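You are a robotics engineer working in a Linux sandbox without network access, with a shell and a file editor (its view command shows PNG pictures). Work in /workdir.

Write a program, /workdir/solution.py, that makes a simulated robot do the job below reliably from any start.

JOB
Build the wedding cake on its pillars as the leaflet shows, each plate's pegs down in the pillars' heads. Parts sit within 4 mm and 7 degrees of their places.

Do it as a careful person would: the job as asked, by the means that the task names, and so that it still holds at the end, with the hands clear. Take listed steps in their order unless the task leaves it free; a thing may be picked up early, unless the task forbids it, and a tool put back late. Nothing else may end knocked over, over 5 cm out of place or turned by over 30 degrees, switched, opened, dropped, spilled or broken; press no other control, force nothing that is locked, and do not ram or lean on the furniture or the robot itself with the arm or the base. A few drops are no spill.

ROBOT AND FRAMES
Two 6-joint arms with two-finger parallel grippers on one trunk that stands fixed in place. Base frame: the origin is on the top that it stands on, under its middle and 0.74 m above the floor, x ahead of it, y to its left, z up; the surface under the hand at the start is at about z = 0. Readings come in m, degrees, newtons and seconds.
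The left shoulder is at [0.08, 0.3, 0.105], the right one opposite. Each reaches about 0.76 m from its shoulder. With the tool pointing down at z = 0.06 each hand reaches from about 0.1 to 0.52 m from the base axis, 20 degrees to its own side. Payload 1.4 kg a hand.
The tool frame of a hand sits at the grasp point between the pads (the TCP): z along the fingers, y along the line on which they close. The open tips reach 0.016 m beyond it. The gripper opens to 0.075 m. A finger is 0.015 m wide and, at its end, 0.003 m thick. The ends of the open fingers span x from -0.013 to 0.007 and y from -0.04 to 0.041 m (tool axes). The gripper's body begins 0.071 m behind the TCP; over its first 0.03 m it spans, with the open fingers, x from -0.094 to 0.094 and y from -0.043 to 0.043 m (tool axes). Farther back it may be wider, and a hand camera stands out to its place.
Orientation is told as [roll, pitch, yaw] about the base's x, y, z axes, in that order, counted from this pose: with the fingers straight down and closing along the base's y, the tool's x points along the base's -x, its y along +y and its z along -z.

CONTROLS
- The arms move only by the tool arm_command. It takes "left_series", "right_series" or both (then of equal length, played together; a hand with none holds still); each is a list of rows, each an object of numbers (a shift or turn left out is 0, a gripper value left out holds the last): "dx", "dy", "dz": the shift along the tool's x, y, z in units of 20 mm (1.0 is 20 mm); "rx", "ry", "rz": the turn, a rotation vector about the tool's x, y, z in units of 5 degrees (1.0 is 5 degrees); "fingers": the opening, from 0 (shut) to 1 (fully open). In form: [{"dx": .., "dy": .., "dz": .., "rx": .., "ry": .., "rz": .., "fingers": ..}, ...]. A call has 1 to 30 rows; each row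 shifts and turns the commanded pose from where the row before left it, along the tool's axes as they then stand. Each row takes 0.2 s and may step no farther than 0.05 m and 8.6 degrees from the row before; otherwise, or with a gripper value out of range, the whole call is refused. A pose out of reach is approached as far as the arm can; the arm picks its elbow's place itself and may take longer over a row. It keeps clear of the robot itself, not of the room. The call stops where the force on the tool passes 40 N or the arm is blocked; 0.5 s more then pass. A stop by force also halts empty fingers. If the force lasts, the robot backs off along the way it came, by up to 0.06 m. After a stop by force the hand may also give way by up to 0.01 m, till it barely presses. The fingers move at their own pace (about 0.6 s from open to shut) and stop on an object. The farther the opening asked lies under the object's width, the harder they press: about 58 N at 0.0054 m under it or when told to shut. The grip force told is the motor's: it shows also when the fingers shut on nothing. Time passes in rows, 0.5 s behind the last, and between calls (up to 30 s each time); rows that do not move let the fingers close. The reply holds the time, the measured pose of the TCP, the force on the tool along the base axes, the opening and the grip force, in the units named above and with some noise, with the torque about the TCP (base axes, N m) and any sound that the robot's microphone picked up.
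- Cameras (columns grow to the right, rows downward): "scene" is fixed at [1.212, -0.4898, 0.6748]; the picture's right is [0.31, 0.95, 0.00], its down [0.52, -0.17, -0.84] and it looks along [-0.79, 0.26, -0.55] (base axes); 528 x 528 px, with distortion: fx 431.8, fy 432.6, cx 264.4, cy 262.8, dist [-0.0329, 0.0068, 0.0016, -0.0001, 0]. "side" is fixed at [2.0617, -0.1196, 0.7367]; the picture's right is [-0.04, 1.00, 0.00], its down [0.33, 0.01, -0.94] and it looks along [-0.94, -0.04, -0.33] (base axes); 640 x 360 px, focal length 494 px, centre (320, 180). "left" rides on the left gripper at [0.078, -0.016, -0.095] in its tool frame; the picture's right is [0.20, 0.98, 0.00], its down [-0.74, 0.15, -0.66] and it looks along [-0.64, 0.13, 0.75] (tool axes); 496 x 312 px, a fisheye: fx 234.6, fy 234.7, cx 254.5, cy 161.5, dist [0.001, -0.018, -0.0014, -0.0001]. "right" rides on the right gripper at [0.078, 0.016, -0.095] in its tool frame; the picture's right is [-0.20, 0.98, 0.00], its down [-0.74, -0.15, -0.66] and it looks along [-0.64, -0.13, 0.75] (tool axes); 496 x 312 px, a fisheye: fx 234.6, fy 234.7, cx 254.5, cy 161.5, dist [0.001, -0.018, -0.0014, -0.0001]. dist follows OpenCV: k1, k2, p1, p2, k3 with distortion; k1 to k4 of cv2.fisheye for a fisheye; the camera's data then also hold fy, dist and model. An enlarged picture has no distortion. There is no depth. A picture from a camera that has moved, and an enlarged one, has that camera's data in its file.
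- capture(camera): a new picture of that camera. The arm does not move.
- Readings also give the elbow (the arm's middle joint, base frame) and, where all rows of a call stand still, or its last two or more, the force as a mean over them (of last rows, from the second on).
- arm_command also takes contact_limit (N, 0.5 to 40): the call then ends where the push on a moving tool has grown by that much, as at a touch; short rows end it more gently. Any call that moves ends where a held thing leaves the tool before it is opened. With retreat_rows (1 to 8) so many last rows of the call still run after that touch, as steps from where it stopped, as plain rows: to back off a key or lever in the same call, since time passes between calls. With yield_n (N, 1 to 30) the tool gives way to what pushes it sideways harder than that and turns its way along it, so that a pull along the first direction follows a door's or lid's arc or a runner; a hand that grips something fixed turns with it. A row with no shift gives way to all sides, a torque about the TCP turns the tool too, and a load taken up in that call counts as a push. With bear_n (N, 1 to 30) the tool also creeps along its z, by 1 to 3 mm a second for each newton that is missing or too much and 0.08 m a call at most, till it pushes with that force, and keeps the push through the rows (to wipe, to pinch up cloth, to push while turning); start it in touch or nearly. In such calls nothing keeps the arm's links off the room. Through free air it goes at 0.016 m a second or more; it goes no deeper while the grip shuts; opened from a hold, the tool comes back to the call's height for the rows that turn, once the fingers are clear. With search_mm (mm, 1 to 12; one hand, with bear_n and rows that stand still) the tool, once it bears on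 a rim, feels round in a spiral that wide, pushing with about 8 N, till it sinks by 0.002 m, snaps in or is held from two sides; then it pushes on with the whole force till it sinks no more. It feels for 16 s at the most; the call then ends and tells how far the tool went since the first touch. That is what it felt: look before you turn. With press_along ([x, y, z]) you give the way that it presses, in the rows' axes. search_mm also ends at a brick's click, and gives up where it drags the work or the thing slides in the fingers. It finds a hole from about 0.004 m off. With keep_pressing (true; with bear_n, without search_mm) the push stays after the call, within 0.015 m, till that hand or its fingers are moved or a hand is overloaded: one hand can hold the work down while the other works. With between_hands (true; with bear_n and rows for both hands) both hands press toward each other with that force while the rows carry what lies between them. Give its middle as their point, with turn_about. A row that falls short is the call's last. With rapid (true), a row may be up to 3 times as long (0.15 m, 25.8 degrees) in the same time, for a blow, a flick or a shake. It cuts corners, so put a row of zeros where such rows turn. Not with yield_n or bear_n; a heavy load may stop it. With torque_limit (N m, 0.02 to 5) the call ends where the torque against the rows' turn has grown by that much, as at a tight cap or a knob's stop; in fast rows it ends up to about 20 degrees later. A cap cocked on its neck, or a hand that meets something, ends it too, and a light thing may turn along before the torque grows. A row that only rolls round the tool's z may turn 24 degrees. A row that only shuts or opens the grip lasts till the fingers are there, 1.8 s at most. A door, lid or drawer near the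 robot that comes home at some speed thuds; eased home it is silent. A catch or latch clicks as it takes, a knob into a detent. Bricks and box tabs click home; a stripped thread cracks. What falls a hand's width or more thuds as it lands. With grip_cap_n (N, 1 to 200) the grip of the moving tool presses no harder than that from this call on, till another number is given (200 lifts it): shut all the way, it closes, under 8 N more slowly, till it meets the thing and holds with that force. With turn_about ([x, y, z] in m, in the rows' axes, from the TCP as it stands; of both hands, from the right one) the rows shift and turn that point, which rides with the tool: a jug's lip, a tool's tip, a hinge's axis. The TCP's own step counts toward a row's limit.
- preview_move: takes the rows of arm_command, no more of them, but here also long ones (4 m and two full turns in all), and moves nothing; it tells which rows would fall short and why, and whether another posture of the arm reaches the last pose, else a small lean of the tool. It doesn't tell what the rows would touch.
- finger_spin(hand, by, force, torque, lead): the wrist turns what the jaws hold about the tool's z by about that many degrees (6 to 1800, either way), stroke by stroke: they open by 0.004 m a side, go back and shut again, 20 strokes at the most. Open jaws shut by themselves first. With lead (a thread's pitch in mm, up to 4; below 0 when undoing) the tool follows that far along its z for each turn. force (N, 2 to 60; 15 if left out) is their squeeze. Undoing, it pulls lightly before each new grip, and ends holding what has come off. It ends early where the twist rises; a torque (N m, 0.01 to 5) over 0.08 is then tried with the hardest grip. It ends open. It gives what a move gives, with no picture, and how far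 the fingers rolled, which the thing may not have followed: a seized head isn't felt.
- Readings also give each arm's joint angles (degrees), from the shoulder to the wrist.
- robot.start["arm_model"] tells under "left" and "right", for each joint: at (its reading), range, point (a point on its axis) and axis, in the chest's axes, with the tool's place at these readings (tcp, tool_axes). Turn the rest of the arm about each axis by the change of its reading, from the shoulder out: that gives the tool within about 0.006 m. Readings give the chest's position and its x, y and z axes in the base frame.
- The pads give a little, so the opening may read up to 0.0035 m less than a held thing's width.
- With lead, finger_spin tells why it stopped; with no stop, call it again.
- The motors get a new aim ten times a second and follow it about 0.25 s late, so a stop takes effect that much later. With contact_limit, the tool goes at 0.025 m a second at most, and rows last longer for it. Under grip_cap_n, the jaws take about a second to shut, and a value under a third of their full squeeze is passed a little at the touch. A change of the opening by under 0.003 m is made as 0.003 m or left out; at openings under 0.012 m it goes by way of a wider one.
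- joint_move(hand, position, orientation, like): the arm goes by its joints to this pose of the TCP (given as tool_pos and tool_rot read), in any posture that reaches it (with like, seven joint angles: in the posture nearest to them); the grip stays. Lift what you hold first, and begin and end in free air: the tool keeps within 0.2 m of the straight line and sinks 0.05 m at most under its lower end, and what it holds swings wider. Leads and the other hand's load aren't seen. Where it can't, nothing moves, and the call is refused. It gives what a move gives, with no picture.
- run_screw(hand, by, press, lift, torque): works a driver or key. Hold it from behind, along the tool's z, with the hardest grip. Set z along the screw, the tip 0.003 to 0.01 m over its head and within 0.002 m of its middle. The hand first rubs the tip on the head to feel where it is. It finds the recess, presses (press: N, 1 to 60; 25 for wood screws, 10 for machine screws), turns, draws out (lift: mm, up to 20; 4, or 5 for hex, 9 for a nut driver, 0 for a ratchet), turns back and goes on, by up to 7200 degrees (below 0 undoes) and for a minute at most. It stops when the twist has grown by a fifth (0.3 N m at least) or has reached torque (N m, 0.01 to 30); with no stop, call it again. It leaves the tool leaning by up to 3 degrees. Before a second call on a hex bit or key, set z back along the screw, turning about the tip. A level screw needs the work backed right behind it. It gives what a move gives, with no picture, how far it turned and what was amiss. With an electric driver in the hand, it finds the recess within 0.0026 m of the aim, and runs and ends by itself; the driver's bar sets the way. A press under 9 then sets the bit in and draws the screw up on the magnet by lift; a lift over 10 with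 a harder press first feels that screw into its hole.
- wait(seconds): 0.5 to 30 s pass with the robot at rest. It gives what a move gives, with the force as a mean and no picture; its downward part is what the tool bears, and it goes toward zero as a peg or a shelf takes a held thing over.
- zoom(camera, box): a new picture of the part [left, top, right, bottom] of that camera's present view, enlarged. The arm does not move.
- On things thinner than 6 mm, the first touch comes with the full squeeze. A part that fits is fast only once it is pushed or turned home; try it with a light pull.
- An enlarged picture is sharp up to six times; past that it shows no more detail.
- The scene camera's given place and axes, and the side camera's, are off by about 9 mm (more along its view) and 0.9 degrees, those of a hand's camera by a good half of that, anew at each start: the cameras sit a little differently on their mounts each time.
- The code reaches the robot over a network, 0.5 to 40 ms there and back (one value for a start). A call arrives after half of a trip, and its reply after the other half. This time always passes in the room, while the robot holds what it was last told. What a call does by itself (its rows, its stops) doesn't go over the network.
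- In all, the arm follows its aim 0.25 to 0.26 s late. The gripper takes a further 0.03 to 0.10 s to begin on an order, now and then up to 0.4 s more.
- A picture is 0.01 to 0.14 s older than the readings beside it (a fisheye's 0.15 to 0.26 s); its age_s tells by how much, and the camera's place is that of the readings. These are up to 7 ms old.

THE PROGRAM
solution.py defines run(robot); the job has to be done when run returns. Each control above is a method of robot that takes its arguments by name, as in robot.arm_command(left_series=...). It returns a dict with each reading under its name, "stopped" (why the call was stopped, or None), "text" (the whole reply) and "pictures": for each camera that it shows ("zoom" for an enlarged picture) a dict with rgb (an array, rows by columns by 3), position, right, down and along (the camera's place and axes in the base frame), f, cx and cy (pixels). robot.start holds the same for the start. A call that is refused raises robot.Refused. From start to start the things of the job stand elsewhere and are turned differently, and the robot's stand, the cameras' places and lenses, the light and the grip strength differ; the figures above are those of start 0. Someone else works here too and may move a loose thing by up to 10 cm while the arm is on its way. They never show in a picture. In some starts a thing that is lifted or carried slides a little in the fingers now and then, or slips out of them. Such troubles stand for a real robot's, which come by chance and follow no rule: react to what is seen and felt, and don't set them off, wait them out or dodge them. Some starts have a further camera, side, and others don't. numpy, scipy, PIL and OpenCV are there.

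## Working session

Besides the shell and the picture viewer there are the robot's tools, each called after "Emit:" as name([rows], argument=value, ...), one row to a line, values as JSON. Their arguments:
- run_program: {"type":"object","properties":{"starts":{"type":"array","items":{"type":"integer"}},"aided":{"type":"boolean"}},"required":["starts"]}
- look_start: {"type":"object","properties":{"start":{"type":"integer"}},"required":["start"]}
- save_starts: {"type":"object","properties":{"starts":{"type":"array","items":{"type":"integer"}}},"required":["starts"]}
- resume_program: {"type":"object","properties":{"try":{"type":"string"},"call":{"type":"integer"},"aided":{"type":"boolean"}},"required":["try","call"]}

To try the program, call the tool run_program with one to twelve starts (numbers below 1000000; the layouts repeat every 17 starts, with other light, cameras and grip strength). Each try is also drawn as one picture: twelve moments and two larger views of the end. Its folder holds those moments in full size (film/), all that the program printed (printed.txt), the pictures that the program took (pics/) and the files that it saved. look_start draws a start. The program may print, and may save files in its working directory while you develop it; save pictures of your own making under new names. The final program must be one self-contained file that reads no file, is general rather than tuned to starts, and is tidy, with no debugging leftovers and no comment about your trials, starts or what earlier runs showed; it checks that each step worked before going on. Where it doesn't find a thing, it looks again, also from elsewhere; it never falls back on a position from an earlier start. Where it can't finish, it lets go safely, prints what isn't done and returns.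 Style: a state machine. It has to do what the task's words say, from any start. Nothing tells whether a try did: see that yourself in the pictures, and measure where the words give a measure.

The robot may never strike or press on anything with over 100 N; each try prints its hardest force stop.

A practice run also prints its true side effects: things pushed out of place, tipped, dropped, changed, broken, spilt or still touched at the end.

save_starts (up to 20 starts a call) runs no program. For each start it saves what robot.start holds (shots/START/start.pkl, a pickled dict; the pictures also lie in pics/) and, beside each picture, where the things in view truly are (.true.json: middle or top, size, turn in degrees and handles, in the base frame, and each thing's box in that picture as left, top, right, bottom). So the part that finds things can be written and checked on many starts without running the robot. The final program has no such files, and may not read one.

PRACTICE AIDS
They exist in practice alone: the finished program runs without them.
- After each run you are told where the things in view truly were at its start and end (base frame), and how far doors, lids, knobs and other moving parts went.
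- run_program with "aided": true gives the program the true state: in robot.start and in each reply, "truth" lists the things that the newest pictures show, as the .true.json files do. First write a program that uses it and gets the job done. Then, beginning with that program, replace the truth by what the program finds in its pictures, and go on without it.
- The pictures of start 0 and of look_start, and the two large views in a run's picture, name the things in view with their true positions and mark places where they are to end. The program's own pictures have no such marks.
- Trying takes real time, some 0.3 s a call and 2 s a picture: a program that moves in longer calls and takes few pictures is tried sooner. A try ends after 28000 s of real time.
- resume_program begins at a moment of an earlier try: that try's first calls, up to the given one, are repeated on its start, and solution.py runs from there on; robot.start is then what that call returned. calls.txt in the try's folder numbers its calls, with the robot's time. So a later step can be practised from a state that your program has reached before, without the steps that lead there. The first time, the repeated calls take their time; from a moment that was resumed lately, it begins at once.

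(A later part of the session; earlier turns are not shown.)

```bash
cd /workdir; cat src/j_job.py
```

```text
# ---------------------------------------------------------------- the job

State = enum.Enum("State", "BEGIN SURVEY CALIBRATE CHOOSE PICK CLEAR_WAY NUDGE PINCH HAND_OVER SEAT CHECK FACE_FRONT "
                           "INSPECT RECOVER SEEK RETAKE SET_DOWN GIVE_UP END")

SETBACKS = Trouble, ValueError, cv2.error       # the last two: a picture or a pose that the sums cannot use


class Job:
    """The state machine. Each state is the method of its name, which returns the next state."""

    PATIENCE = 10       # troubles in one step before the job is given up
    FUMBLES = 4         # troubles with one grip before the thing is set down and taken anew

    def __init__(self, robot):
        link = Link(robot)
        self.arms = [Arm(link, "right"), Arm(link, "left")]
        self.eyes = Eyes(link, self.arms)
        self.world = World(self.eyes)
        self.pilots = [Pilot(self.world, *self.arms), Pilot(self.world, *self.arms[::-1])]
        self.giver, self.taker = self.pilots
        bottom, middle, top = self.world.tiers
        self.steps = [Step(POSY, bottom, BOTTOM.sockets[3]),
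                      *[Step(TALL, bottom, socket) for socket in BOTTOM.sockets[:3]],
                      Step(MIDDLE, bottom, (BOTTOM.height + TALL.height - MIDDLE.depth) * Z),
                      *[Step(SHORT, middle, socket) for socket in MIDDLE.sockets],
                      Step(TOP, middle, (MIDDLE.height + SHORT.height - TOP.depth) * Z),
                      Step(HEART, top, TOP.sockets[0])]
        self.done = []                      # the thing that each finished step has set
        self.calibrated = []
        self.pilot = self.thing = self.plan = None      # who works on what, and how
        self.missed = None                  # a thing that a hand's camera did not find in its place
        self.troubles = self.fumbles = self.nudges = 0

    @property
    def step(self):
        """The first step that is not done, or else the last."""
        return self.steps[min(len(self.done), len(self.steps) - 1)]

    def run(self):
        state = State.BEGIN
        while state is not State.END:
            for pilot in self.pilots:
                pilot.whim = 0.3 * max(self.troubles - 1, 0)
            try:
                state = getattr(self, state.name.lower())()
            except SETBACKS as trouble:
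                print(f"Trouble in {state.name}: {trouble}.")
                self.troubles += 1
                self.fumbles += 1
                state = State.RECOVER if self.troubles <= self.PATIENCE else State.GIVE_UP

    # ---- finding everything

    def begin(self):
        """Lifts both hands out of the view and levels the scene camera on the tiers."""
        for pilot in self.pilots:
            if origin(pilot.arm.pose)[2] < 0.16:
                pilot.arm.shift(raised(pilot.arm.pose, 60 * MM) @ turn(Y, -10 * DEG), 20 * MM)
            pilot.park()
        sightings = {tier: self.world.find(tier)[1] for tier in self.world.tiers}
        sightings = {tier: found for tier, found in sightings.items() if found.sure(0.6)}
        if sightings:
            poses = self.world.level_scene_camera(list(sightings.values()))
            self.locate(self.world.leaflet)
            for tier, pose in zip(sightings, poses):
                self.world.stand(tier, pose)
        return State.SURVEY

    def park(self):
        for pilot in self.pilots:
            pilot.park()

    def viewpoints(self, point):
        """Brings one hand's camera after the other to places from which it sees a point; yields its arm."""
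        for pilot in self.pilots:
            self.park()
            for q in [] if pilot.has_tier() else pilot.lookouts(point, 2):
                pilot.travel(q)
                pilot.arm.rest()
                yield pilot.arm
        self.park()

    def searches(self, thing):
        """Ever wider searches for a thing on the table, at last with the hands' cameras."""
        places = World.AREA if thing.lost_at is None else [thing.lost_at * [1, 1, 0]]
        if thing.local is not None:
            yield self.world.measure(thing, None, 6 * MM, FIRM)
            places = [origin(thing.pose)]
        yield self.world.find(thing)
        for place in places:
            for arm in self.viewpoints(place + thing.kind.middle):
                yield self.world.find(thing, arm, place + thing.kind.middle)

    def locate(self, thing):
        for view, found in self.searches(thing):
            if found.sure(0.52) and found.merit > 0.25:
                self.world.stand(thing, grounded(view, found.pose))
                self.park()
                return
        raise Trouble(f"the {thing.kind.name} is not to be seen")

    def survey(self):
        """Parks the hands and finds anew whatever is not in its place."""
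        self.park()
        doubtful = self.world.doubtful()
        for thing in self.world.standing:
            if thing in doubtful or thing is self.missed:
                self.locate(thing)
        self.missed = None
        return State.CALIBRATE if len(self.calibrated) < len(self.pilots) else State.CHOOSE

    def calibrate(self):
        """Looks at the bottom tier and at the fingers from many postures of one arm."""
        pilot, bottom = self.pilots[len(self.calibrated)], self.world.tiers[0]
        arm, tier_views, finger_views = pilot.arm, 0, 0
        arm.calibration, before = Calibration(arm.kinematics), bottom.pose
        for q in pilot.lookouts(bottom.middle + 25 * MM * Z, 8):
            pilot.travel(q, FULL_OPENING)
            arm.rest()
            view, found = self.world.measure(bottom, arm, (30 if tier_views else 70) * MM, [0.1] * 3 + [0.02] * 3)
            if found.sure(0.6):
                arm.calibration.add(view, found, bottom.pose)
                tier_views += 1
            if finger_views < 3:
                view = self.eyes.look(arm, origin(arm.pose), 55 * MM)
                view.solids = []
                found = fit(view, finger_edges(arm.opening), arm.pose, [0.01] * 3 + [0.004] * 3, (24, 16, 10, 6, 3, 2))
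                if found.sure(0.6):
                    arm.calibration.add(view, found)
                    finger_views += 1
        pilot.park()
        self.locate(bottom)
        off, askew = apart(before, bottom.pose)
        if off > 4 * MM or askew > 2 * DEG:
            raise Trouble("the bottom tier was moved during the calibration")
        if tier_views < 6 or not finger_views:
            raise Trouble(f"the {arm.side} hand's camera showed too little for a calibration")
        self.calibrated.append(pilot)
        return State.SURVEY

    def choose(self):
        """Picks the state that carries the present step on from where it stands."""
        if any(thing.lost for thing in self.world.things):
            return State.SEEK
        if len(self.done) == len(self.steps):
            return State.INSPECT if self.faces_front() else State.FACE_FRONT
        if any(pilot.load() for pilot in self.pilots):
            if self.fumbles >= self.FUMBLES:
                return State.SET_DOWN
            return State.HAND_OVER if self.giver.has_tier() else State.SEAT
        if isinstance(self.step.kind, Part):
            return State.PICK
        self.thing = next(tier for tier in self.world.tiers if tier.kind is self.step.kind)
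        return State.RETAKE if self.thing.carrier or toppled(self.thing.pose) else State.CLEAR_WAY

    def watch(self):
        """Makes sure that nothing was moved while the hand was on its way."""
        for thing in self.world.doubtful():
            view, found = self.world.find(thing)
            if found.merit > 0.55 and apart(grounded(view, found.pose), thing.pose)[0] > 10 * MM:
                raise Trouble(f"the {thing.kind.name} has been moved")

    def sight(self, thing, arm, span=10 * MM, focus=None):
        """Moves a thing, with all that it stands on, to where the hand's camera sees it."""
        arm.rest()
        root = thing.root
        stands = root.carrier is None and root in self.world.standing
        view, found = self.world.measure(thing, arm, span, FALLEN if root in self.world.parts else UPRIGHT, focus=focus)
        moved = found.pose @ inv(thing.pose) @ root.pose
        if not found.sure() or stands and not toppled(moved) and abs(origin(moved)[2]) > 10 * MM:
            self.missed = root if stands else None
            if root in self.world.parts:
                root.lose()
            raise Trouble(f"the {thing.kind.name} is not where it was")
        root.put(moved, root.carrier)
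        return view

    def sight_held(self, thing, arm):
        view, found = self.world.measure_held(thing, arm)
        if not arm.holds() or not found.sure():
            raise Trouble(f"the {thing.kind.name} is not to be seen in the fingers")
        thing.put(found.pose, arm)
        return view

    def check_pegs(self, view, tier):
        """Plans anew where a held tier's pegs prove to be turned otherwise than was thought."""
        pose = self.world.by_pegs(view, tier, tier.pose)
        if apart(pose, tier.pose)[1] > 30 * DEG:
            tier.put(alike(pose, self.world.tiers[0].pose, tier.kind.symmetry), tier.carrier)
            raise Trouble(f"the {tier.kind.name}'s pegs are not where they were thought to be")

    # ---- taking a thing up

    def grasp(self, arm, thing, hold, spin=0.0):
        arm.rest(6, opening=0, grip_cap_n=hold.force)
        if not arm.holds(hold.width):
            if isinstance(thing.kind, Part) and self.troubles > 1 and thing not in self.done:
                thing.lose()
            raise Trouble(f"the fingers did not close on the {thing.kind.name}")
        thing.put(thing.pose @ turn(Z, spin), arm)
        self.fumbles = 0

    def reach_for(self, pick):
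        """Brings the open fingers round a small part, guided by the hand's camera."""
        _, self.pilot, self.thing, hold, spin, grip = pick
        arm, part, grip = self.pilot.arm, self.thing, turn(Z, spin) @ grip
        self.pilot.go(raised(part.pose @ grip, 70 * MM), hold.opening)
        self.watch()
        for height, span in ((70 * MM, 20 * MM), (38 * MM, 8 * MM)):
            arm.approach([raised(part.pose @ grip, height)])
            self.sight(part.carrier or part, arm, span, (part.middle, 75 * MM))
        arm.approach(raised(part.pose @ grip, np.array([30, 12, 0]) * MM))
        return part.pose @ grip

    def pick(self):
        """Draws a small part out of its block, or lifts it from where it fell."""
        free = [part for part in self.world.parts if part.kind is self.step.kind and part not in self.done]
        pick = plan_pick(self.pilots, self.step, free)
        arm, tool = pick.pilot.arm, self.reach_for(pick)
        self.grasp(arm, pick.thing, pick.hold, pick.spin)
        arm.shift(raised(tool, 30 * MM), 6 * MM)
        arm.shift(raised(tool, 70 * MM))
        arm.rest()
        self.sight_held(pick.thing, arm)
        return State.SEAT

    def come_down(self, tier, tool, back, opening):
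        """Brings the fingers down to the table before a tier; gives the tool's pose, corrected by sight."""
        arm, offset = self.pilot.arm, frame(-origin(tier.pose)) @ tool
        self.pilot.go(raised(backed(tool, back), 90 * MM), opening)
        self.watch()
        for height, span in ((90 * MM, 20 * MM), (30 * MM, 10 * MM)):
            arm.approach([raised(backed(tool, back), height)])
            self.sight(tier, arm, span)
            tool = frame(origin(tier.pose)) @ offset
        arm.approach(raised(backed(tool, back), np.array([12, 5]) * MM))
        return tool

    def clear_way(self):
        """Finds the flattest pinch on the next tier, after pushing a tier aside where that helps."""
        self.pilot = self.giver
        plans = [plan_pinch(self.pilot, self.thing)]
        if plans[0].cost > 7.5 and self.nudges < 4:
            plans.append(plan_nudge(self.pilot, self.thing))
        self.plan = cheapest(plans, f"the {self.thing.kind.name}'s plate cannot be reached")
        return State.PINCH if isinstance(self.plan, Pinch) else State.NUDGE

    def nudge(self):
        """Pushes a tier along the table by its plate."""
        arm, (_, tier, tool, distance) = self.pilot.arm, self.plan
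        self.nudges += 1
        end = backed(self.come_down(tier, tool, 25 * MM, PUSH_OPENING), -distance)
        self.missed = tier
        arm.approach(backed(end, np.array([distance + 15 * MM, distance / 2, 0])))
        tier.put(frame(distance * heading_of(end)) @ tier.pose)
        arm.shift(backed(end, 25 * MM))
        arm.shift(raised(backed(end, 25 * MM), 90 * MM))
        return State.SURVEY

    def pinch(self):
        """Pinches a tier's plate on the table and lifts it level."""
        arm, tier, plan = self.pilot.arm, self.thing, self.plan
        tool = self.come_down(tier, plan.tool, 22 * MM, pinch_opening(np.arcsin(-plan.tool[2, 2])))
        arm.land(backed(tool, -3 * MM))
        arm.rest(3, opening=0, grip_cap_n=tier.kind.hold.force)
        if not 2.5 * MM < arm.opening < 12 * MM:
            raise Trouble(f"the fingers did not close on the {tier.kind.name}'s plate")
        way = lifting(tool, plan.ahead, plan.rise, np.linspace(0, 1, 25)[1:])
        tier.carrier, tier.local = arm, inv(way[-1]) @ frame(origin(way[-1]) - origin(tool)) @ tier.pose
        self.fumbles = 0
        arm.play([arm.reading_for(pose) for pose in way])
        self.sight_lifted(tier, arm)
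        return State.HAND_OVER

    def sight_lifted(self, tier, arm):
        """Finds how a tier has come to lie in the fingers, and from its pegs how it is turned."""
        arm.rest()
        tool, pose = arm.pose, tier.pose @ frame(tier.kind.hold.height * Z)
        between = frame(-tool[:3, 1] * ((origin(pose) - origin(tool)) @ tool[:3, 1])) @ tier.pose
        view, found = self.world.measure(tier, arm, 15 * MM, LOOSE, between, np.arange(-24, 25, 6) * DEG)
        if not found.sure():
            raise Trouble(f"the {tier.kind.name} is not to be seen in the fingers")
        pose = self.world.by_pegs(view, tier, found.pose)
        tier.put(alike(pose, self.world.tiers[0].pose, tier.kind.symmetry), arm)

    def take_by_rim(self, pilot, tier, grip):
        """Slides the fingers over the rim of a tier's plate that is off the table, and shuts them."""
        arm = pilot.arm
        pilot.go(tier.pose @ grip @ frame(-55 * MM * Z), tier.kind.hold.opening)
        for back, span in ((55 * MM, 25 * MM), (24 * MM, 8 * MM)):
            arm.approach([tier.pose @ grip @ frame(-back * Z)])
            self.check_pegs(self.sight(tier, arm, span), tier)
        arm.approach(tier.pose @ grip @ frame(np.outer([-10 * MM, 0], Z)))
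        self.grasp(arm, tier, tier.kind.hold)
        self.pilot = pilot

    def hand_over(self):
        """Passes the tier to the other arm, which can hold it level above the cake."""
        arm, tier = self.giver.arm, self.thing
        place, grip = plan_handover(self.giver, self.taker, self.step, tier)
        self.giver.go(place @ inv(tier.local))
        arm.rest()
        self.check_pegs(self.sight_held(tier, arm), tier)
        sag = origin(arm.command)[2] - origin(arm.reading)[2]
        self.take_by_rim(self.taker, tier, grip)
        self.taker.arm.line(raised(self.taker.arm.command, sag), 5 * MM)
        arm.relax()
        arm.rest(3, opening=tier.kind.hold.opening + 8 * MM)
        arm.shift(arm.pose @ frame(-50 * MM * Z))
        self.giver.park()
        return State.SEAT

    # ---- setting a thing in its place

    def line_up(self, seat):
        """Holds the thing just above its seat, by what the hand's camera shows of both."""
        arm, thing, carrier = self.pilot.arm, self.thing, self.step.carrier
        for gap in np.array([25, 5, 5, 5, 5, 5]) * MM:
            arm.approach([carrier.pose @ raised(seat, thing.kind.depth + gap) @ inv(thing.local)])
            self.sight(carrier, arm, gap + 2 * MM)
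            self.sight_held(thing, arm)
            off, askew = apart(carrier.pose @ raised(seat, thing.kind.depth + 5 * MM), thing.pose)
            if off < 1.5 * MM and askew < 1.5 * DEG:
                return
        raise Trouble(f"the {thing.kind.name} cannot be lined up over its seat")

    def seat(self):
        """Carries the thing over its seat, lines it up and lets it down."""
        arm, thing, carrier, depth = self.pilot.arm, self.thing, self.step.carrier, self.thing.kind.depth
        cost, seat = best_seat(self.pilot, self.step, thing, inv(thing.local), arm.wide)
        if not np.isfinite(cost):
            self.fumbles += 1 if isinstance(thing.kind, Tier) else self.FUMBLES
            raise Trouble(f"the {thing.kind.name}'s seat cannot be reached with this grip")
        self.pilot.go(carrier.pose @ raised(seat, depth + 40 * MM) @ inv(thing.local))
        self.line_up(seat)
        tool, tier = carrier.pose @ seat @ inv(thing.local), isinstance(thing.kind, Tier)
        short = 0 if tier else np.clip(2 * MM - lowest(inv(thing.local), finger_points(arm.wide)), 0, 12 * MM)
        arm.lower(raised(tool, np.linspace(depth, max(short, 1 * MM), 2 + int(depth / (8 * MM)))))
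        arm.relax(in_place=tier)
        thing.put(carrier.pose @ seat, carrier)
        arm.open()
        arm.shift(arm.pose @ frame(-50 * MM * Z) if tier else raised(arm.pose, 60 * MM))
        return State.CHECK

    def sits(self, thing, arm):
        """Whether a camera shows the thing in its place on its carrier; gives the pose seen, or None."""
        with thing.detached() as carrier:
            below = self.world.measure(carrier, arm, 10 * MM, UPRIGHT)[1]
        place = below.pose @ thing.local
        view, found = self.world.measure(thing, arm, 4 * MM, SEATED, place)
        middle, wanted = (origin(pose @ frame(thing.kind.middle)) for pose in (found.pose, place))
        aside = norm(np.cross(middle - wanted, unit(middle - origin(view.pose))))
        askew = apart(found.pose, place)[1] if isinstance(thing.kind, Tier) else lean_of(inv(place) @ found.pose)
        if below.sure() and found.sure() and aside < 3 * MM and askew < 5 * DEG:
            return inv(below.pose) @ found.pose

    def confirm(self, thing, arm):
        """Looks at a seated thing, and from elsewhere if need be; one that is not in its place counts as lost."""
        for camera in itertools.chain([arm], self.viewpoints(thing.middle)):
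            local = self.sits(thing, camera)
            if local is not None:
                return local
        thing.lose()
        raise Trouble(f"the {thing.kind.name} does not sit in its place")

    def check(self):
        """Makes sure that the step has worked."""
        thing = self.thing
        self.pilot.arm.rest()
        local = self.confirm(thing, self.pilot.arm)
        if isinstance(thing.kind, Tier):
            thing.local = alike(local, np.eye(4), thing.kind.symmetry)
        self.done.append(thing)
        self.troubles = self.nudges = 0
        return State.SURVEY

    def faces_front(self):
        return abs(wrap(yaw_of(self.done[-1].local), HEART.symmetry)) < 3 * DEG

    def face_front(self):
        """Turns the heart in its socket towards the front, by shutting the fingers on it."""
        pick = plan_turn(self.pilots, self.done[-1])
        arm, heart, top = pick.pilot.arm, pick.thing, pick.thing.carrier
        self.reach_for(pick)
        self.grasp(arm, heart, pick.hold, pick.spin)
        heart.put(heart.pose, top)
        arm.open()
        arm.shift(raised(arm.pose, 60 * MM))
        self.done.pop()
        return State.CHECK

    def inspect(self):
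        """Looks the finished cake over once the hands are clear."""
        heart = self.done.pop()
        self.confirm(heart, None)
        self.done.append(heart)
        self.park()
        print("The cake is built.")
        return State.END

    # ---- troubles

    def clear_hands(self):
        """Notes what has left the fingers and takes the hands into free air."""
        for pilot in self.pilots:
            for thing in [] if pilot.arm.holds() else pilot.load():
                thing.lose()
        for pilot in sorted(self.pilots, key=lambda pilot: len(pilot.load())):
            pilot.withdraw(25 * MM if isinstance(self.step.kind, Tier) else 0)

    def recover(self):
        self.clear_hands()
        for thing in self.world.group(self.world.tiers[0])[1:]:
            if thing not in self.done:
                thing.lose()
        return State.SURVEY

    def leads(self, part):
        """Places where a fallen part may be: where it was lost, where the scene camera shows its like, and round."""
        around = [part.lost_at * [1, 1, 0] + shift for shift in sorted(lattice(0.2, 0.2, X, Y), key=norm)]
        around = [place for place in around if self.world.on_table(place[None], 0.1)]
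        yield self.world.below(part.lost_at)
        for place in around:
            found = self.world.hunt(part, None, place)
            if found.merit > 0.45:
                yield origin(found.pose)
        yield from around

    def seek(self):
        """Looks for a thing that has left the fingers or is not in its seat."""
        thing, step = next(thing for thing in self.world.things if thing.lost), self.step
        if isinstance(thing.kind, Tier):
            seat = step.carrier.pose @ frame(step.seat)
            found = self.world.measure(thing, None, 25 * MM, LOOSE, seat, np.arange(-60, 60, 6) * DEG)[1]
            if found.sure(0.55) and apart(found.pose, seat)[0] < 35 * MM:
                thing.put(alike(found.pose, seat, thing.kind.likeness), step.carrier)
            else:
                self.locate(thing)
            return State.SURVEY
        for place in self.leads(thing):
            for arm in self.viewpoints(place):
                found = self.world.hunt(thing, arm, place)
                if found.merit > 0.55:
                    thing.put(found.pose)
                    return State.SURVEY
        print(f"The {thing.kind.name} is not to be found.")
        return State.GIVE_UP

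    def retake(self):
        """Lifts a tier that has come to rest askew on its pillars, or has fallen over."""
        tier, lift = self.thing, lift_of(self.thing)
        _, pilot, grip, sloped = plan_retake(self.giver, self.taker, self.step, tier)
        self.take_by_rim(pilot, tier, sloped)
        tier.local = inv(grip)
        pilot.arm.approach(raised(pilot.arm.pose, np.array([0.3, 1]) * lift))
        self.sight_lifted(tier, pilot.arm)
        return State.CHOOSE

    def set_down(self):
        """Lays what a hand holds on a free part of the table."""
        self.fumbles = 0
        for pilot in self.pilots:
            for thing in pilot.load():
                arm, (touch, leave) = pilot.arm, plan_set_down(pilot)
                pilot.go(raised(touch, 60 * MM))
                arm.approach(raised(touch, np.array([30, 8]) * MM))
                arm.shift(touch, 3 * MM)
                thing.lose()
                arm.relax()
                arm.open()
                arm.shift(leave, 4 * MM)
                arm.shift(backed(leave, 25 * MM * isinstance(thing.kind, Tier)), 5 * MM)
                arm.shift(raised(arm.pose, 60 * MM))
        return State.SURVEY

    def give_up(self):
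        """Lets go safely and tells what is not done."""
        for action in (self.clear_hands, self.set_down, self.park):
            with contextlib.suppress(*SETBACKS):
                action()
        left = [step.kind.name for step in self.steps[len(self.done):]] or ["turning the heart topper to the front"]
        print("Not done: " + ", ".join(left) + ".")
        return State.END


def run(robot):
    Job(robot).run()
```

```bash
cd /workdir; cat src/i_plans.py src/h_pilot.py
```

```text
# ---------------------------------------------------------------- choosing grips

Step = namedtuple("Step", "kind carrier seat")                  # seat: the place in the carrier's frame
Pick = namedtuple("Pick", "cost pilot thing hold spin grip")    # the grip is that on the thing turned by the spin
Pinch = namedtuple("Pinch", "cost tool ahead rise")
Nudge = namedtuple("Nudge", "cost thing tool distance")
Retake = namedtuple("Retake", "cost pilot grip sloped")         # sloped: the grip while the fingers are open

PUSH_OPENING = 56 * MM
FINGER_TIP = FINGER[0, 0]
LONGEST_TURN = 28 * DEG     # how far the closing fingers can turn the heart in its socket
SLOPES = {25 * DEG: 0, 30 * DEG: 0.5, 35 * DEG: 4.5}    # a flat and skew pinch gets the most of a plate
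SKEWS = {45 * DEG: 0, 25 * DEG: 0.6, 0: 1.2}


def cheapest(options, complaint):
    best = min(options, key=lambda option: option[0], default=(np.inf,))
    if not np.isfinite(best[0]):
        raise Trouble(complaint)
    return best


def drawn_back(tools):
    """For each pose a path of two: the pose, and the one with the fingers drawn off a plate."""
    return np.stack([tools, tools @ frame(-50 * MM * Z)], 1)


def best_seat(pilot, step, thing, grip, opening):
    """The cost and the pose, in its carrier's frame, of the seat that a thing is best set into with this grip."""
    tier = isinstance(step.kind, Tier)
    turns = np.arange(0, 360, 120 if tier else 10) * DEG
    places = frame(step.seat) @ turn(Z, turns)
    tools = step.carrier.pose @ places @ grip
    paths = raised(tools[:, None], np.array([0, 0.5, 1]) * (step.kind.depth + 40 * MM))
    if tier:
        costs = pilot.rate(np.concatenate([paths, drawn_back(tools)], 1), opening, without=[thing]) + 0.5 * (turns > 0)
    else:
        costs = pilot.rate(paths, opening, [step.carrier], [thing])
    if step.kind is HEART:      # unless it faces the front, it has to be turned afterwards
        costs += 2 * np.ceil(np.abs(wrap(turns, HEART.symmetry)).round(3) / LONGEST_TURN)
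    return costs.min(), places[costs.argmin()]


def rate_grips(pilot, part, hold, grips):
    """The cost of coming down on a part with each of the grips."""
    tools = part.pose @ grips
    costs = pilot.rate(raised(tools[:, None], np.array([0, 0.035, 0.07])), hold.opening, [part.carrier], [part])
    return np.where(lowest(tools, finger_points(hold.opening)) > 1 * MM, costs, np.inf)


def plan_pick(pilots, step, parts):
    """Chooses the arm, the part and the grip for a step with a small part. A fallen part goes first; where
    no grip on it suits the seat, it is at last taken with any grip, so as to be laid down another way."""
    picks = []
    for (rank, hold), pilot in itertools.product(enumerate(step.kind.holds), pilots):
        for heading, tilt in itertools.product(hold.headings, hold.tilts):
            grip = hold.grip(heading, tilt)
            cost = best_seat(pilot, step, parts[0], grip, hold.opening)[0] + 0.5 * abs(tilt - 35 * DEG) + 10 * rank
            for part in parts:
                base = cost if part.carrier else min(cost - 30, 100 + 10 * (abs(tilt) < 65 * DEG))
                if np.isfinite(base):
                    costs = base + rate_grips(pilot, part, hold, turn(Z, hold.spins) @ grip)
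                    picks.append(Pick(costs.min(), pilot, part, hold, hold.spins[costs.argmin()], grip))
    return cheapest(picks, f"no grip on the {step.kind.name} can be reached")


def plan_turn(pilots, heart):
    """Chooses the first of the pinches that turn the seated heart to the front, one way round or the other."""
    hold, askew, plans = HEART.holds[0], wrap(yaw_of(heart.local), HEART.symmetry), []
    grips = np.concatenate([hold.grip(heading, hold.tilts) for heading in hold.headings])

    def pinch(spin):
        rated = [(pilot, rate_grips(pilot, heart, hold, turn(Z, spin) @ grips)) for pilot in pilots]
        return min((Pick(costs.min(), pilot, heart, hold, spin, grips[costs.argmin()]) for pilot, costs in rated),
                   key=lambda pick: pick.cost)

    for angle in (-askew, np.sign(askew) * HEART.symmetry - askew):
        pinches = [pinch(spin) for spin in np.linspace(0, angle, int(abs(angle) / LONGEST_TURN) + 2)[1:]]
        plans.append(pinches[0]._replace(cost=sum(each.cost for each in pinches)))
    return cheapest(plans, "the heart topper cannot be reached to turn it")


def pinch_opening(slope):
    """With the lower fingertip on the table, the upper one just clears the plate."""
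    return (MIDDLE.deck + 1.5 * MM) / np.cos(slope) - FINGER[0, 2]


def pinch_grip(tier, slope, side, skew):
    """The tool's pose with one fingertip on the table under a tier's plate and the other at the cake.
    The fingers point past the tier's middle by `skew`, with their straight edges towards it."""
    turned, opening = pointing(0, np.pi / 2 - slope, side * np.pi / 2), pinch_opening(slope)
    up = np.sign(turned[2, 1])
    upper, lower = apply(turned, np.array([[FINGER_EDGE * (skew > 0), up * opening / 2, FINGER_TIP],
                                           [0, -up * (opening / 2 + FINGER[0, 2]), FINGER_TIP]]))
    return frame((-tier.radius * radial(side * skew) - upper) * [1, 1, 0] - lower * Z) @ turned


def lifting(tool, ahead, rise, shares):
    """Poses on which a pinched tier is lifted while the hand comes level."""
    heading, slope = heading_of(tool), np.arcsin(-tool[2, 2])
    way = [frame(origin(tool) + share * rise * Z + share ** 2 * ahead * heading,
                 rot(np.cross(heading, Z) * slope * share) @ tool[:3, :3]) for share in shares]
    return np.stack(way, -3)


def plan_pinch(pilot, thing):
    """Chooses from where to pinch a tier on the table, and how to lift it."""
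    options, plans = [], [Pinch(np.inf, None, 0, 0)]
    for slope, side, skew in itertools.product(SLOPES, (-1, 1), SKEWS):
        tools = standing(origin(thing.pose), np.arange(-120, 121, 4) * DEG) @ pinch_grip(thing.kind, slope, side, skew)
        before = backed(tools, 22 * MM)
        costs = pilot.rate(np.stack([tools, before, raised(before, 0.04), raised(before, 0.09)], 1),
                           pinch_opening(slope), [thing], room=12 * MM)
        costs += (SLOPES[slope] + SKEWS[skew]) * (1 if thing.kind is MIDDLE else 0.4)
        options += [(costs[i], tools[i]) for i in costs.argsort()[:2] if np.isfinite(costs[i])]
    for cost, tool in sorted(options, key=lambda option: option[0])[:6]:
        ahead, rise = grid((0, 0.04, 0.08, 0.12), (0.13, 0.17, 0.21, 0.25))
        paths = lifting(tool, ahead[:, None], rise[:, None], np.linspace(0.2, 1, 5))
        costs = pilot.rate(paths, 6 * MM, without=[thing], room=12 * MM) + 8 * ahead + 6 * rise
        plans.append(Pinch(cost + costs.min(), tool, ahead[costs.argmin()], rise[costs.argmin()]))
    return min(plans, key=lambda plan: plan.cost)


def plan_nudge(pilot, wanted):
    """Chooses a push with both fingertips on some tier's plate that makes room to pinch the wanted tier."""
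    world, plans = pilot.world, [Nudge(np.inf, None, None, 0)]
    loose = [tier for tier in world.tiers[1:] if tier.carrier is None]
    for distance, thing, heading in itertools.product((0.04, 0.07, 0.1, 0.13, 0.16), loose, np.radians(range(-120, 121, 15))):
        start, rims = thing.pose, thing.kind.body[1].rims()
        others = [World.MAST, pilot.arm.kinematics.turret] + world.solids([thing])
        way = frame(np.linspace(0, 1, 5)[:, None] * distance * radial(heading)) @ start
        room = clearance(apply(way, rims), 0, others)
        if (min(plan.cost for plan in plans) < 5 + 30 * distance or room.min() < min(room[0] - 2 * MM, 15 * MM)
                or not world.on_table(apply(way[-1], 0.75 * rims))):
            continue
        tips = frame([-np.sqrt(thing.kind.plate ** 2 - (PUSH_OPENING / 2) ** 2), 0, 6 * MM])
        tools = standing(origin(start), heading) @ tips @ pointing(0, np.radians([20, 35, 50])) @ frame(-FINGER_TIP * Z)
        before = backed(tools, 25 * MM)
        costs = pilot.rate(np.stack([raised(before, 0.09), before, tools, backed(tools, -distance)], 1), PUSH_OPENING,
                           without=[thing], room=12 * MM)
        if np.isfinite(costs.min()):
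            thing.put(way[-1])
            cost = costs.min() + plan_pinch(pilot, wanted).cost + 10 * distance
            thing.put(start)
            plans.append(Nudge(cost, thing, tools[costs.argmin()], distance))
    return min(plans, key=lambda plan: plan.cost)


def rim_grips(pilot, step, tier):
    """The grips with a tier's plate flat between the fingers, each with its cost at the seat."""
    grips = [tier.kind.hold.grip(heading, np.pi / 2, roll)
             for heading, roll in itertools.product(np.arange(0, 360, 10) * DEG, (-90 * DEG, 90 * DEG))]
    return [(best_seat(pilot, step, tier, grip, tier.kind.hold.opening)[0], grip) for grip in grips]


def between_hands(giver, taker, given, grip, opening):
    """The least room between two hands with these grips, also while either is drawn back."""
    mine, theirs = (pilot.arm.kinematics.hand_spheres for pilot in (giver, taker))
    hand = finger_solids(opening) + [RAIL, Balls(mine[:, :3], mine[:, 3])]
    tools = (inv(drawn_back(given[None]))[0, :, None] @ drawn_back(grip[None])).reshape(-1, 4, 4)
    return min(clearance(apply(tools, theirs[:, :3]), theirs[:, 3], hand).min(),
               clearance(apply(tools, finger_points(opening)), 0, hand).min())


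def plan_handover(giver, taker, step, tier):
    """Chooses where the held tier is handed over, and the taker's grip."""
    given, near = inv(tier.local), (origin(tier.pose) + origin(step.carrier.pose)) / 2
    x, y, z, yaw = grid(np.arange(0.4, 0.66, 0.05), np.arange(-0.3, 0.11, 0.05), (0.17, 0.22, 0.27, 0.32),
                        np.arange(0, 360, 15) * DEG)
    places, opening, plans = standing(np.c_[x, y, z], yaw), tier.kind.hold.opening, []
    room = clearance(apply(places, tier.kind.body[1].rims()), 0, giver.world.solids([tier]))
    costs = giver.rate(drawn_back(places @ given), opening, room=40 * MM)
    costs += 4 * norm(origin(places) - near) + np.where(room > 45 * MM, 0, np.inf)
    kept = costs.argsort()[:300]
    places, costs = places[kept], costs[kept]
    for seating, grip in rim_grips(taker, step, tier):
        gap = between_hands(giver, taker, given, grip, opening)
        if gap > 30 * MM and np.isfinite(seating):
            total = costs + seating + taker.rate(drawn_back(places @ grip), opening, without=[tier], room=40 * MM)
            total += max(70 * MM / gap, 1)
            plans.append((total.min(), places[total.argmin()], grip))
    return cheapest(plans, f"there is no place to hand the {tier.kind.name} over")[1:]


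def plan_retake(giver, taker, step, tier):
    """Chooses the arm and the grip for a tier that rests askew on its pillars or has fallen over."""
    slopes, opening, plans = np.radians([0] if tier.carrier else range(-36, 37, 6)), tier.kind.hold.opening, []
    tips = frame(np.outer(FINGER_TIP - opening / 2 * np.abs(np.sin(slopes)), Z)) @ turn(X, slopes)
    for (seating, grip), pilot in itertools.product(rim_grips(taker, step, tier), (giver, taker)):
        sloped = grip @ tips @ frame(-FINGER_TIP * Z)
        tools = tier.pose @ sloped
        paths = np.concatenate([drawn_back(tools), raised(tools[:, None], np.array([0.5, 1]) * lift_of(tier))], 1)
        costs = pilot.rate(paths, opening, without=[tier], room=12 * MM) + 20 * np.abs(slopes)
        costs += min(seating, 20) if pilot is taker else 8
        plans.append(Retake(costs.min(), pilot, grip, sloped[costs.argmin()]))
    return cheapest(plans, f"the {tier.kind.name} cannot be taken up again")


def lift_of(tier):
    return 40 * MM if tier.carrier else 120 * MM


def plan_set_down(pilot):
    """Chooses a free place on the table for what the hand holds. Gives the tool's pose at which
    the load touches it, and that from which the fingers leave: a tier is let down flat first."""
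    arm, points, tier = pilot.arm, pilot.load_points(), pilot.has_tier()
    tilt, roll = (62 * DEG, np.sign(pilot.load()[0].local[1, 2]) * 90 * DEG) if tier else (5 * DEG, 0)
    x, y, heading = grid(np.arange(0.2, 0.7, 0.03), np.arange(-0.5, 0.2, 0.03), np.arange(-120, 121, 20) * DEG)
    tools = frame(np.c_[x, y, 0 * x]) @ pointing(heading, tilt, roll)
    room = clearance(apply(tools, points) * [1, 1, 0] + 5 * MM * Z, 0, pilot.obstacles())
    kept = pilot.world.on_table(apply(tools, points), 20 * MM) & (room > 10 * MM)
    tools, room = tools[kept], room[kept]
    touch = raised(tools, -lowest(tools, points))
    leave = raised(tools, 2 * MM - lowest(tools, finger_points(arm.wide))) if tier else touch
    costs = pilot.rate(np.stack([touch, raised(touch, 60 * MM), leave, backed(leave, 25 * MM)], 1), arm.wide)
    costs += 100 * MM / room + 3 * norm(origin(touch) - origin(arm.pose))
    return cheapest(zip(costs, touch, leave), "there is no free place on the table")[1:]


# ---------------------------------------------------------------- finding room for an arm

class Pilot:
    """Rates an arm's poses by the room round them, and finds clear ways between them."""

    PARKED = np.radians([0, -20, 70, 65, 90, 0])
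    EFFORT = np.array([2, 2, 1.5, 1, 0.7, 0.4])
    LOOSE_THINGS = slab([-2, -2, -1], [2, 2, 0.09])

    def __init__(self, world, arm, other):
        self.world, self.arm, self.other = world, arm, other
        self.whim, self.chance = 0.0, np.random.default_rng(0)      # noise on the costs varies a second try

    def load(self):
        return [thing for thing in self.world.things if thing.carrier is self.arm]

    def load_points(self):
        """Points round what the hand holds, in the tool's frame."""
        return np.reshape([solid.moved(thing.local).rims() for thing in self.load()
                           for solid in thing.kind.body + thing.kind.feet], (-1, 3))

    def has_tier(self):
        return any(isinstance(thing.kind, Tier) for thing in self.load())

    def obstacles(self, without=()):
        robot = [World.MAST, self.arm.kinematics.turret] + self.other.solids()
        return robot + self.world.solids([*without, *self.load()])

    def gaps(self, q, solids, opening):
        """The room round the arm, the fingers and their load at each set of joint angles."""
        points = apply(self.arm.calibration.tool(q), np.r_[finger_points(opening), self.load_points()])
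        return np.minimum(clearance(*self.arm.calibration.spheres(q), solids), clearance(points, 0, solids))

    def rate(self, paths, opening, work=(), without=(), room=20 * MM):
        """The cost of each row of tool poses; the fingers may come close to the things in `work`."""
        q = self.arm.calibration.joints(paths)
        slack = self.arm.kinematics.slack(q).min(-1)
        costs, ok = np.full(slack.shape, np.inf), slack > 3 * DEG
        if ok.any():
            q, slack = q[ok], slack[ok]
            body = clearance(*self.arm.calibration.spheres(q), [World.TABLE] + self.obstacles(without))
            fingers = clearance(apply(paths[ok], finger_points(opening)), 0, self.obstacles([*work, *without]))
            gap = np.minimum(body, 2 * fingers).min(-1)
            wrist = norm(q[:, 0, 4:] - [np.pi / 2, 0])
            stretch = np.maximum(1 - (q[..., 2].min(-1) - Kinematics.STRETCHED) / (17 * DEG), 0)
            cost = np.maximum(room / np.maximum(gap, 1e-4), 1) ** 1.5 + np.maximum(15 * DEG / slack, 1) / 2
            cost += 0.3 * wrist + 3 * stretch ** 2
            costs[ok] = np.where(gap > 3 * MM, cost + self.whim * self.chance.random(len(cost)), np.inf)
        return costs

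    def waypoints(self, start, goal):
        """Sets of joint angles above the direct way; a load keeps the tilt it would have on that way."""
        share, rise, out, nod = grid(np.linspace(0, 1, 4), (0, 0.05, 0.1, 0.17), (-0.07, 0, 0.07),
                                     (0,) if self.has_tier() else (0, 25 * DEG))
        q = start + share[:, None] * (goal - start)
        poses = self.arm.calibration.tool(q)
        nods = rot(-nod[:, None] * radial(q[:, 0] + np.pi / 2))
        q = self.arm.calibration.joints(frame(origin(poses) + rise[:, None] * Z + out[:, None] * radial(q[:, 0]),
                                              nods @ poses[:, :3, :3]))
        return q[self.arm.kinematics.slack(q) > 3 * DEG]

    def route(self, goal, opening):
        """The shortest way to the joint angles, with as much room as can be had."""
        solids, start = [World.TABLE] + self.obstacles(), self.arm.joints
        nodes = np.r_[[start, goal], self.waypoints(start, goal)]
        gaps = self.gaps(nodes, solids, opening)
        for room in (60 * MM, 30 * MM, 12 * MM):
            lengths = cdist(nodes * self.EFFORT, nodes * self.EFFORT) + 0.1
            lengths[:, 2:][:, gaps[2:] < room] = np.inf
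            needed, clear = np.minimum(gaps, room) - 4 * MM, set()
            for _ in range(120):
                before, way = dijkstra(lengths, indices=0, return_predecessors=True)[1], [1]
                if before[1] < 0:
                    break
                while way[0]:
                    way.insert(0, before[way[0]])
                for a, b in set(zip(way, way[1:])) - clear:
                    share = np.linspace(0, 1, 8 + int(8 * lengths[a, b]))
                    along = self.gaps(nodes[a] + share[:, None] * (nodes[b] - nodes[a]), solids, opening)
                    if (along < needed[a] + share ** 2 * (3 - 2 * share) * (needed[b] - needed[a])).any():
                        lengths[a, b] = np.inf
                        break
                    clear.add((a, b))
                else:
                    return list(nodes[way[1:]])
        raise Trouble(f"there is no clear way for the {self.arm.side} arm")

    def go(self, pose, opening=None):
        self.travel(self.arm.kinematics.inverse(self.arm.reading_for(pose)), opening)

    def travel(self, goal, opening=None):
        stops = self.route(goal, max(self.arm.opening, opening or 0))
        self.arm.swing(stops, 20 * MM if self.load() else 35 * MM, opening=opening)

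    def park(self):
        if np.abs(self.arm.joints - self.PARKED).max() > 5 * DEG and not self.has_tier():
            self.travel(self.PARKED)

    def withdraw(self, back):
        """Takes a hand that is close to something back, if it is empty, and up into free air."""
        arm = self.arm
        if not self.load():
            arm.open()
        if self.gaps(arm.joints, [World.TABLE] + self.obstacles(), arm.opening) < 20 * MM:
            behind = backed(arm.pose, 0 if self.load() else back)
            for pose in raised(behind, np.array([0, 0.02, 0.04, 0.06])):
                if arm.slack(pose) > 0:
                    arm.shift(pose)

    def lookouts(self, centre, count):
        """Postures, as unlike each other as can be, from which the hand's camera sees a point."""
        ahead = centre - self.arm.kinematics.foot
        aside, tilt, roll, bearing, distance = grid(range(-50, 51, 20), (15, 35, 55, 75), range(-80, 81, 40),
                                                    (-30, 0, 30), np.array([0.21, 0.27]) + 0.05 * (centre[2] < 0.05))
        turned = pointing(np.arctan2(ahead[1], ahead[0]) + aside * DEG, tilt * DEG, roll * DEG)
        sight = unit(np.c_[np.tan(bearing * DEG), 0 * bearing - 0.3, 0 * bearing + 1]) * distance[:, None]
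        poses = frame(centre - origin(turned @ self.arm.mount @ frame(sight))) @ turned
        q = self.arm.calibration.joints(poses)
        q = q[(self.arm.kinematics.slack(q) > 8 * DEG) & (origin(poses @ self.arm.mount)[:, 2] - centre[2] > distance / 2)]
        q = q[self.gaps(q, [self.LOOSE_THINGS] + self.obstacles(), FULL_OPENING) > 50 * MM] if len(q) else q
        if not len(q):
            return []
        chosen = [q[norm(q - np.median(q, 0)).argmin()]]
        while len(chosen) < count:
            chosen.append(q[cdist(q * self.EFFORT, chosen * self.EFFORT).min(1).argmax()])
        tour = [chosen.pop(0)]
        while chosen:
            tour.append(chosen.pop(norm((chosen - tour[-1]) * self.EFFORT).argmin()))
        return tour
```

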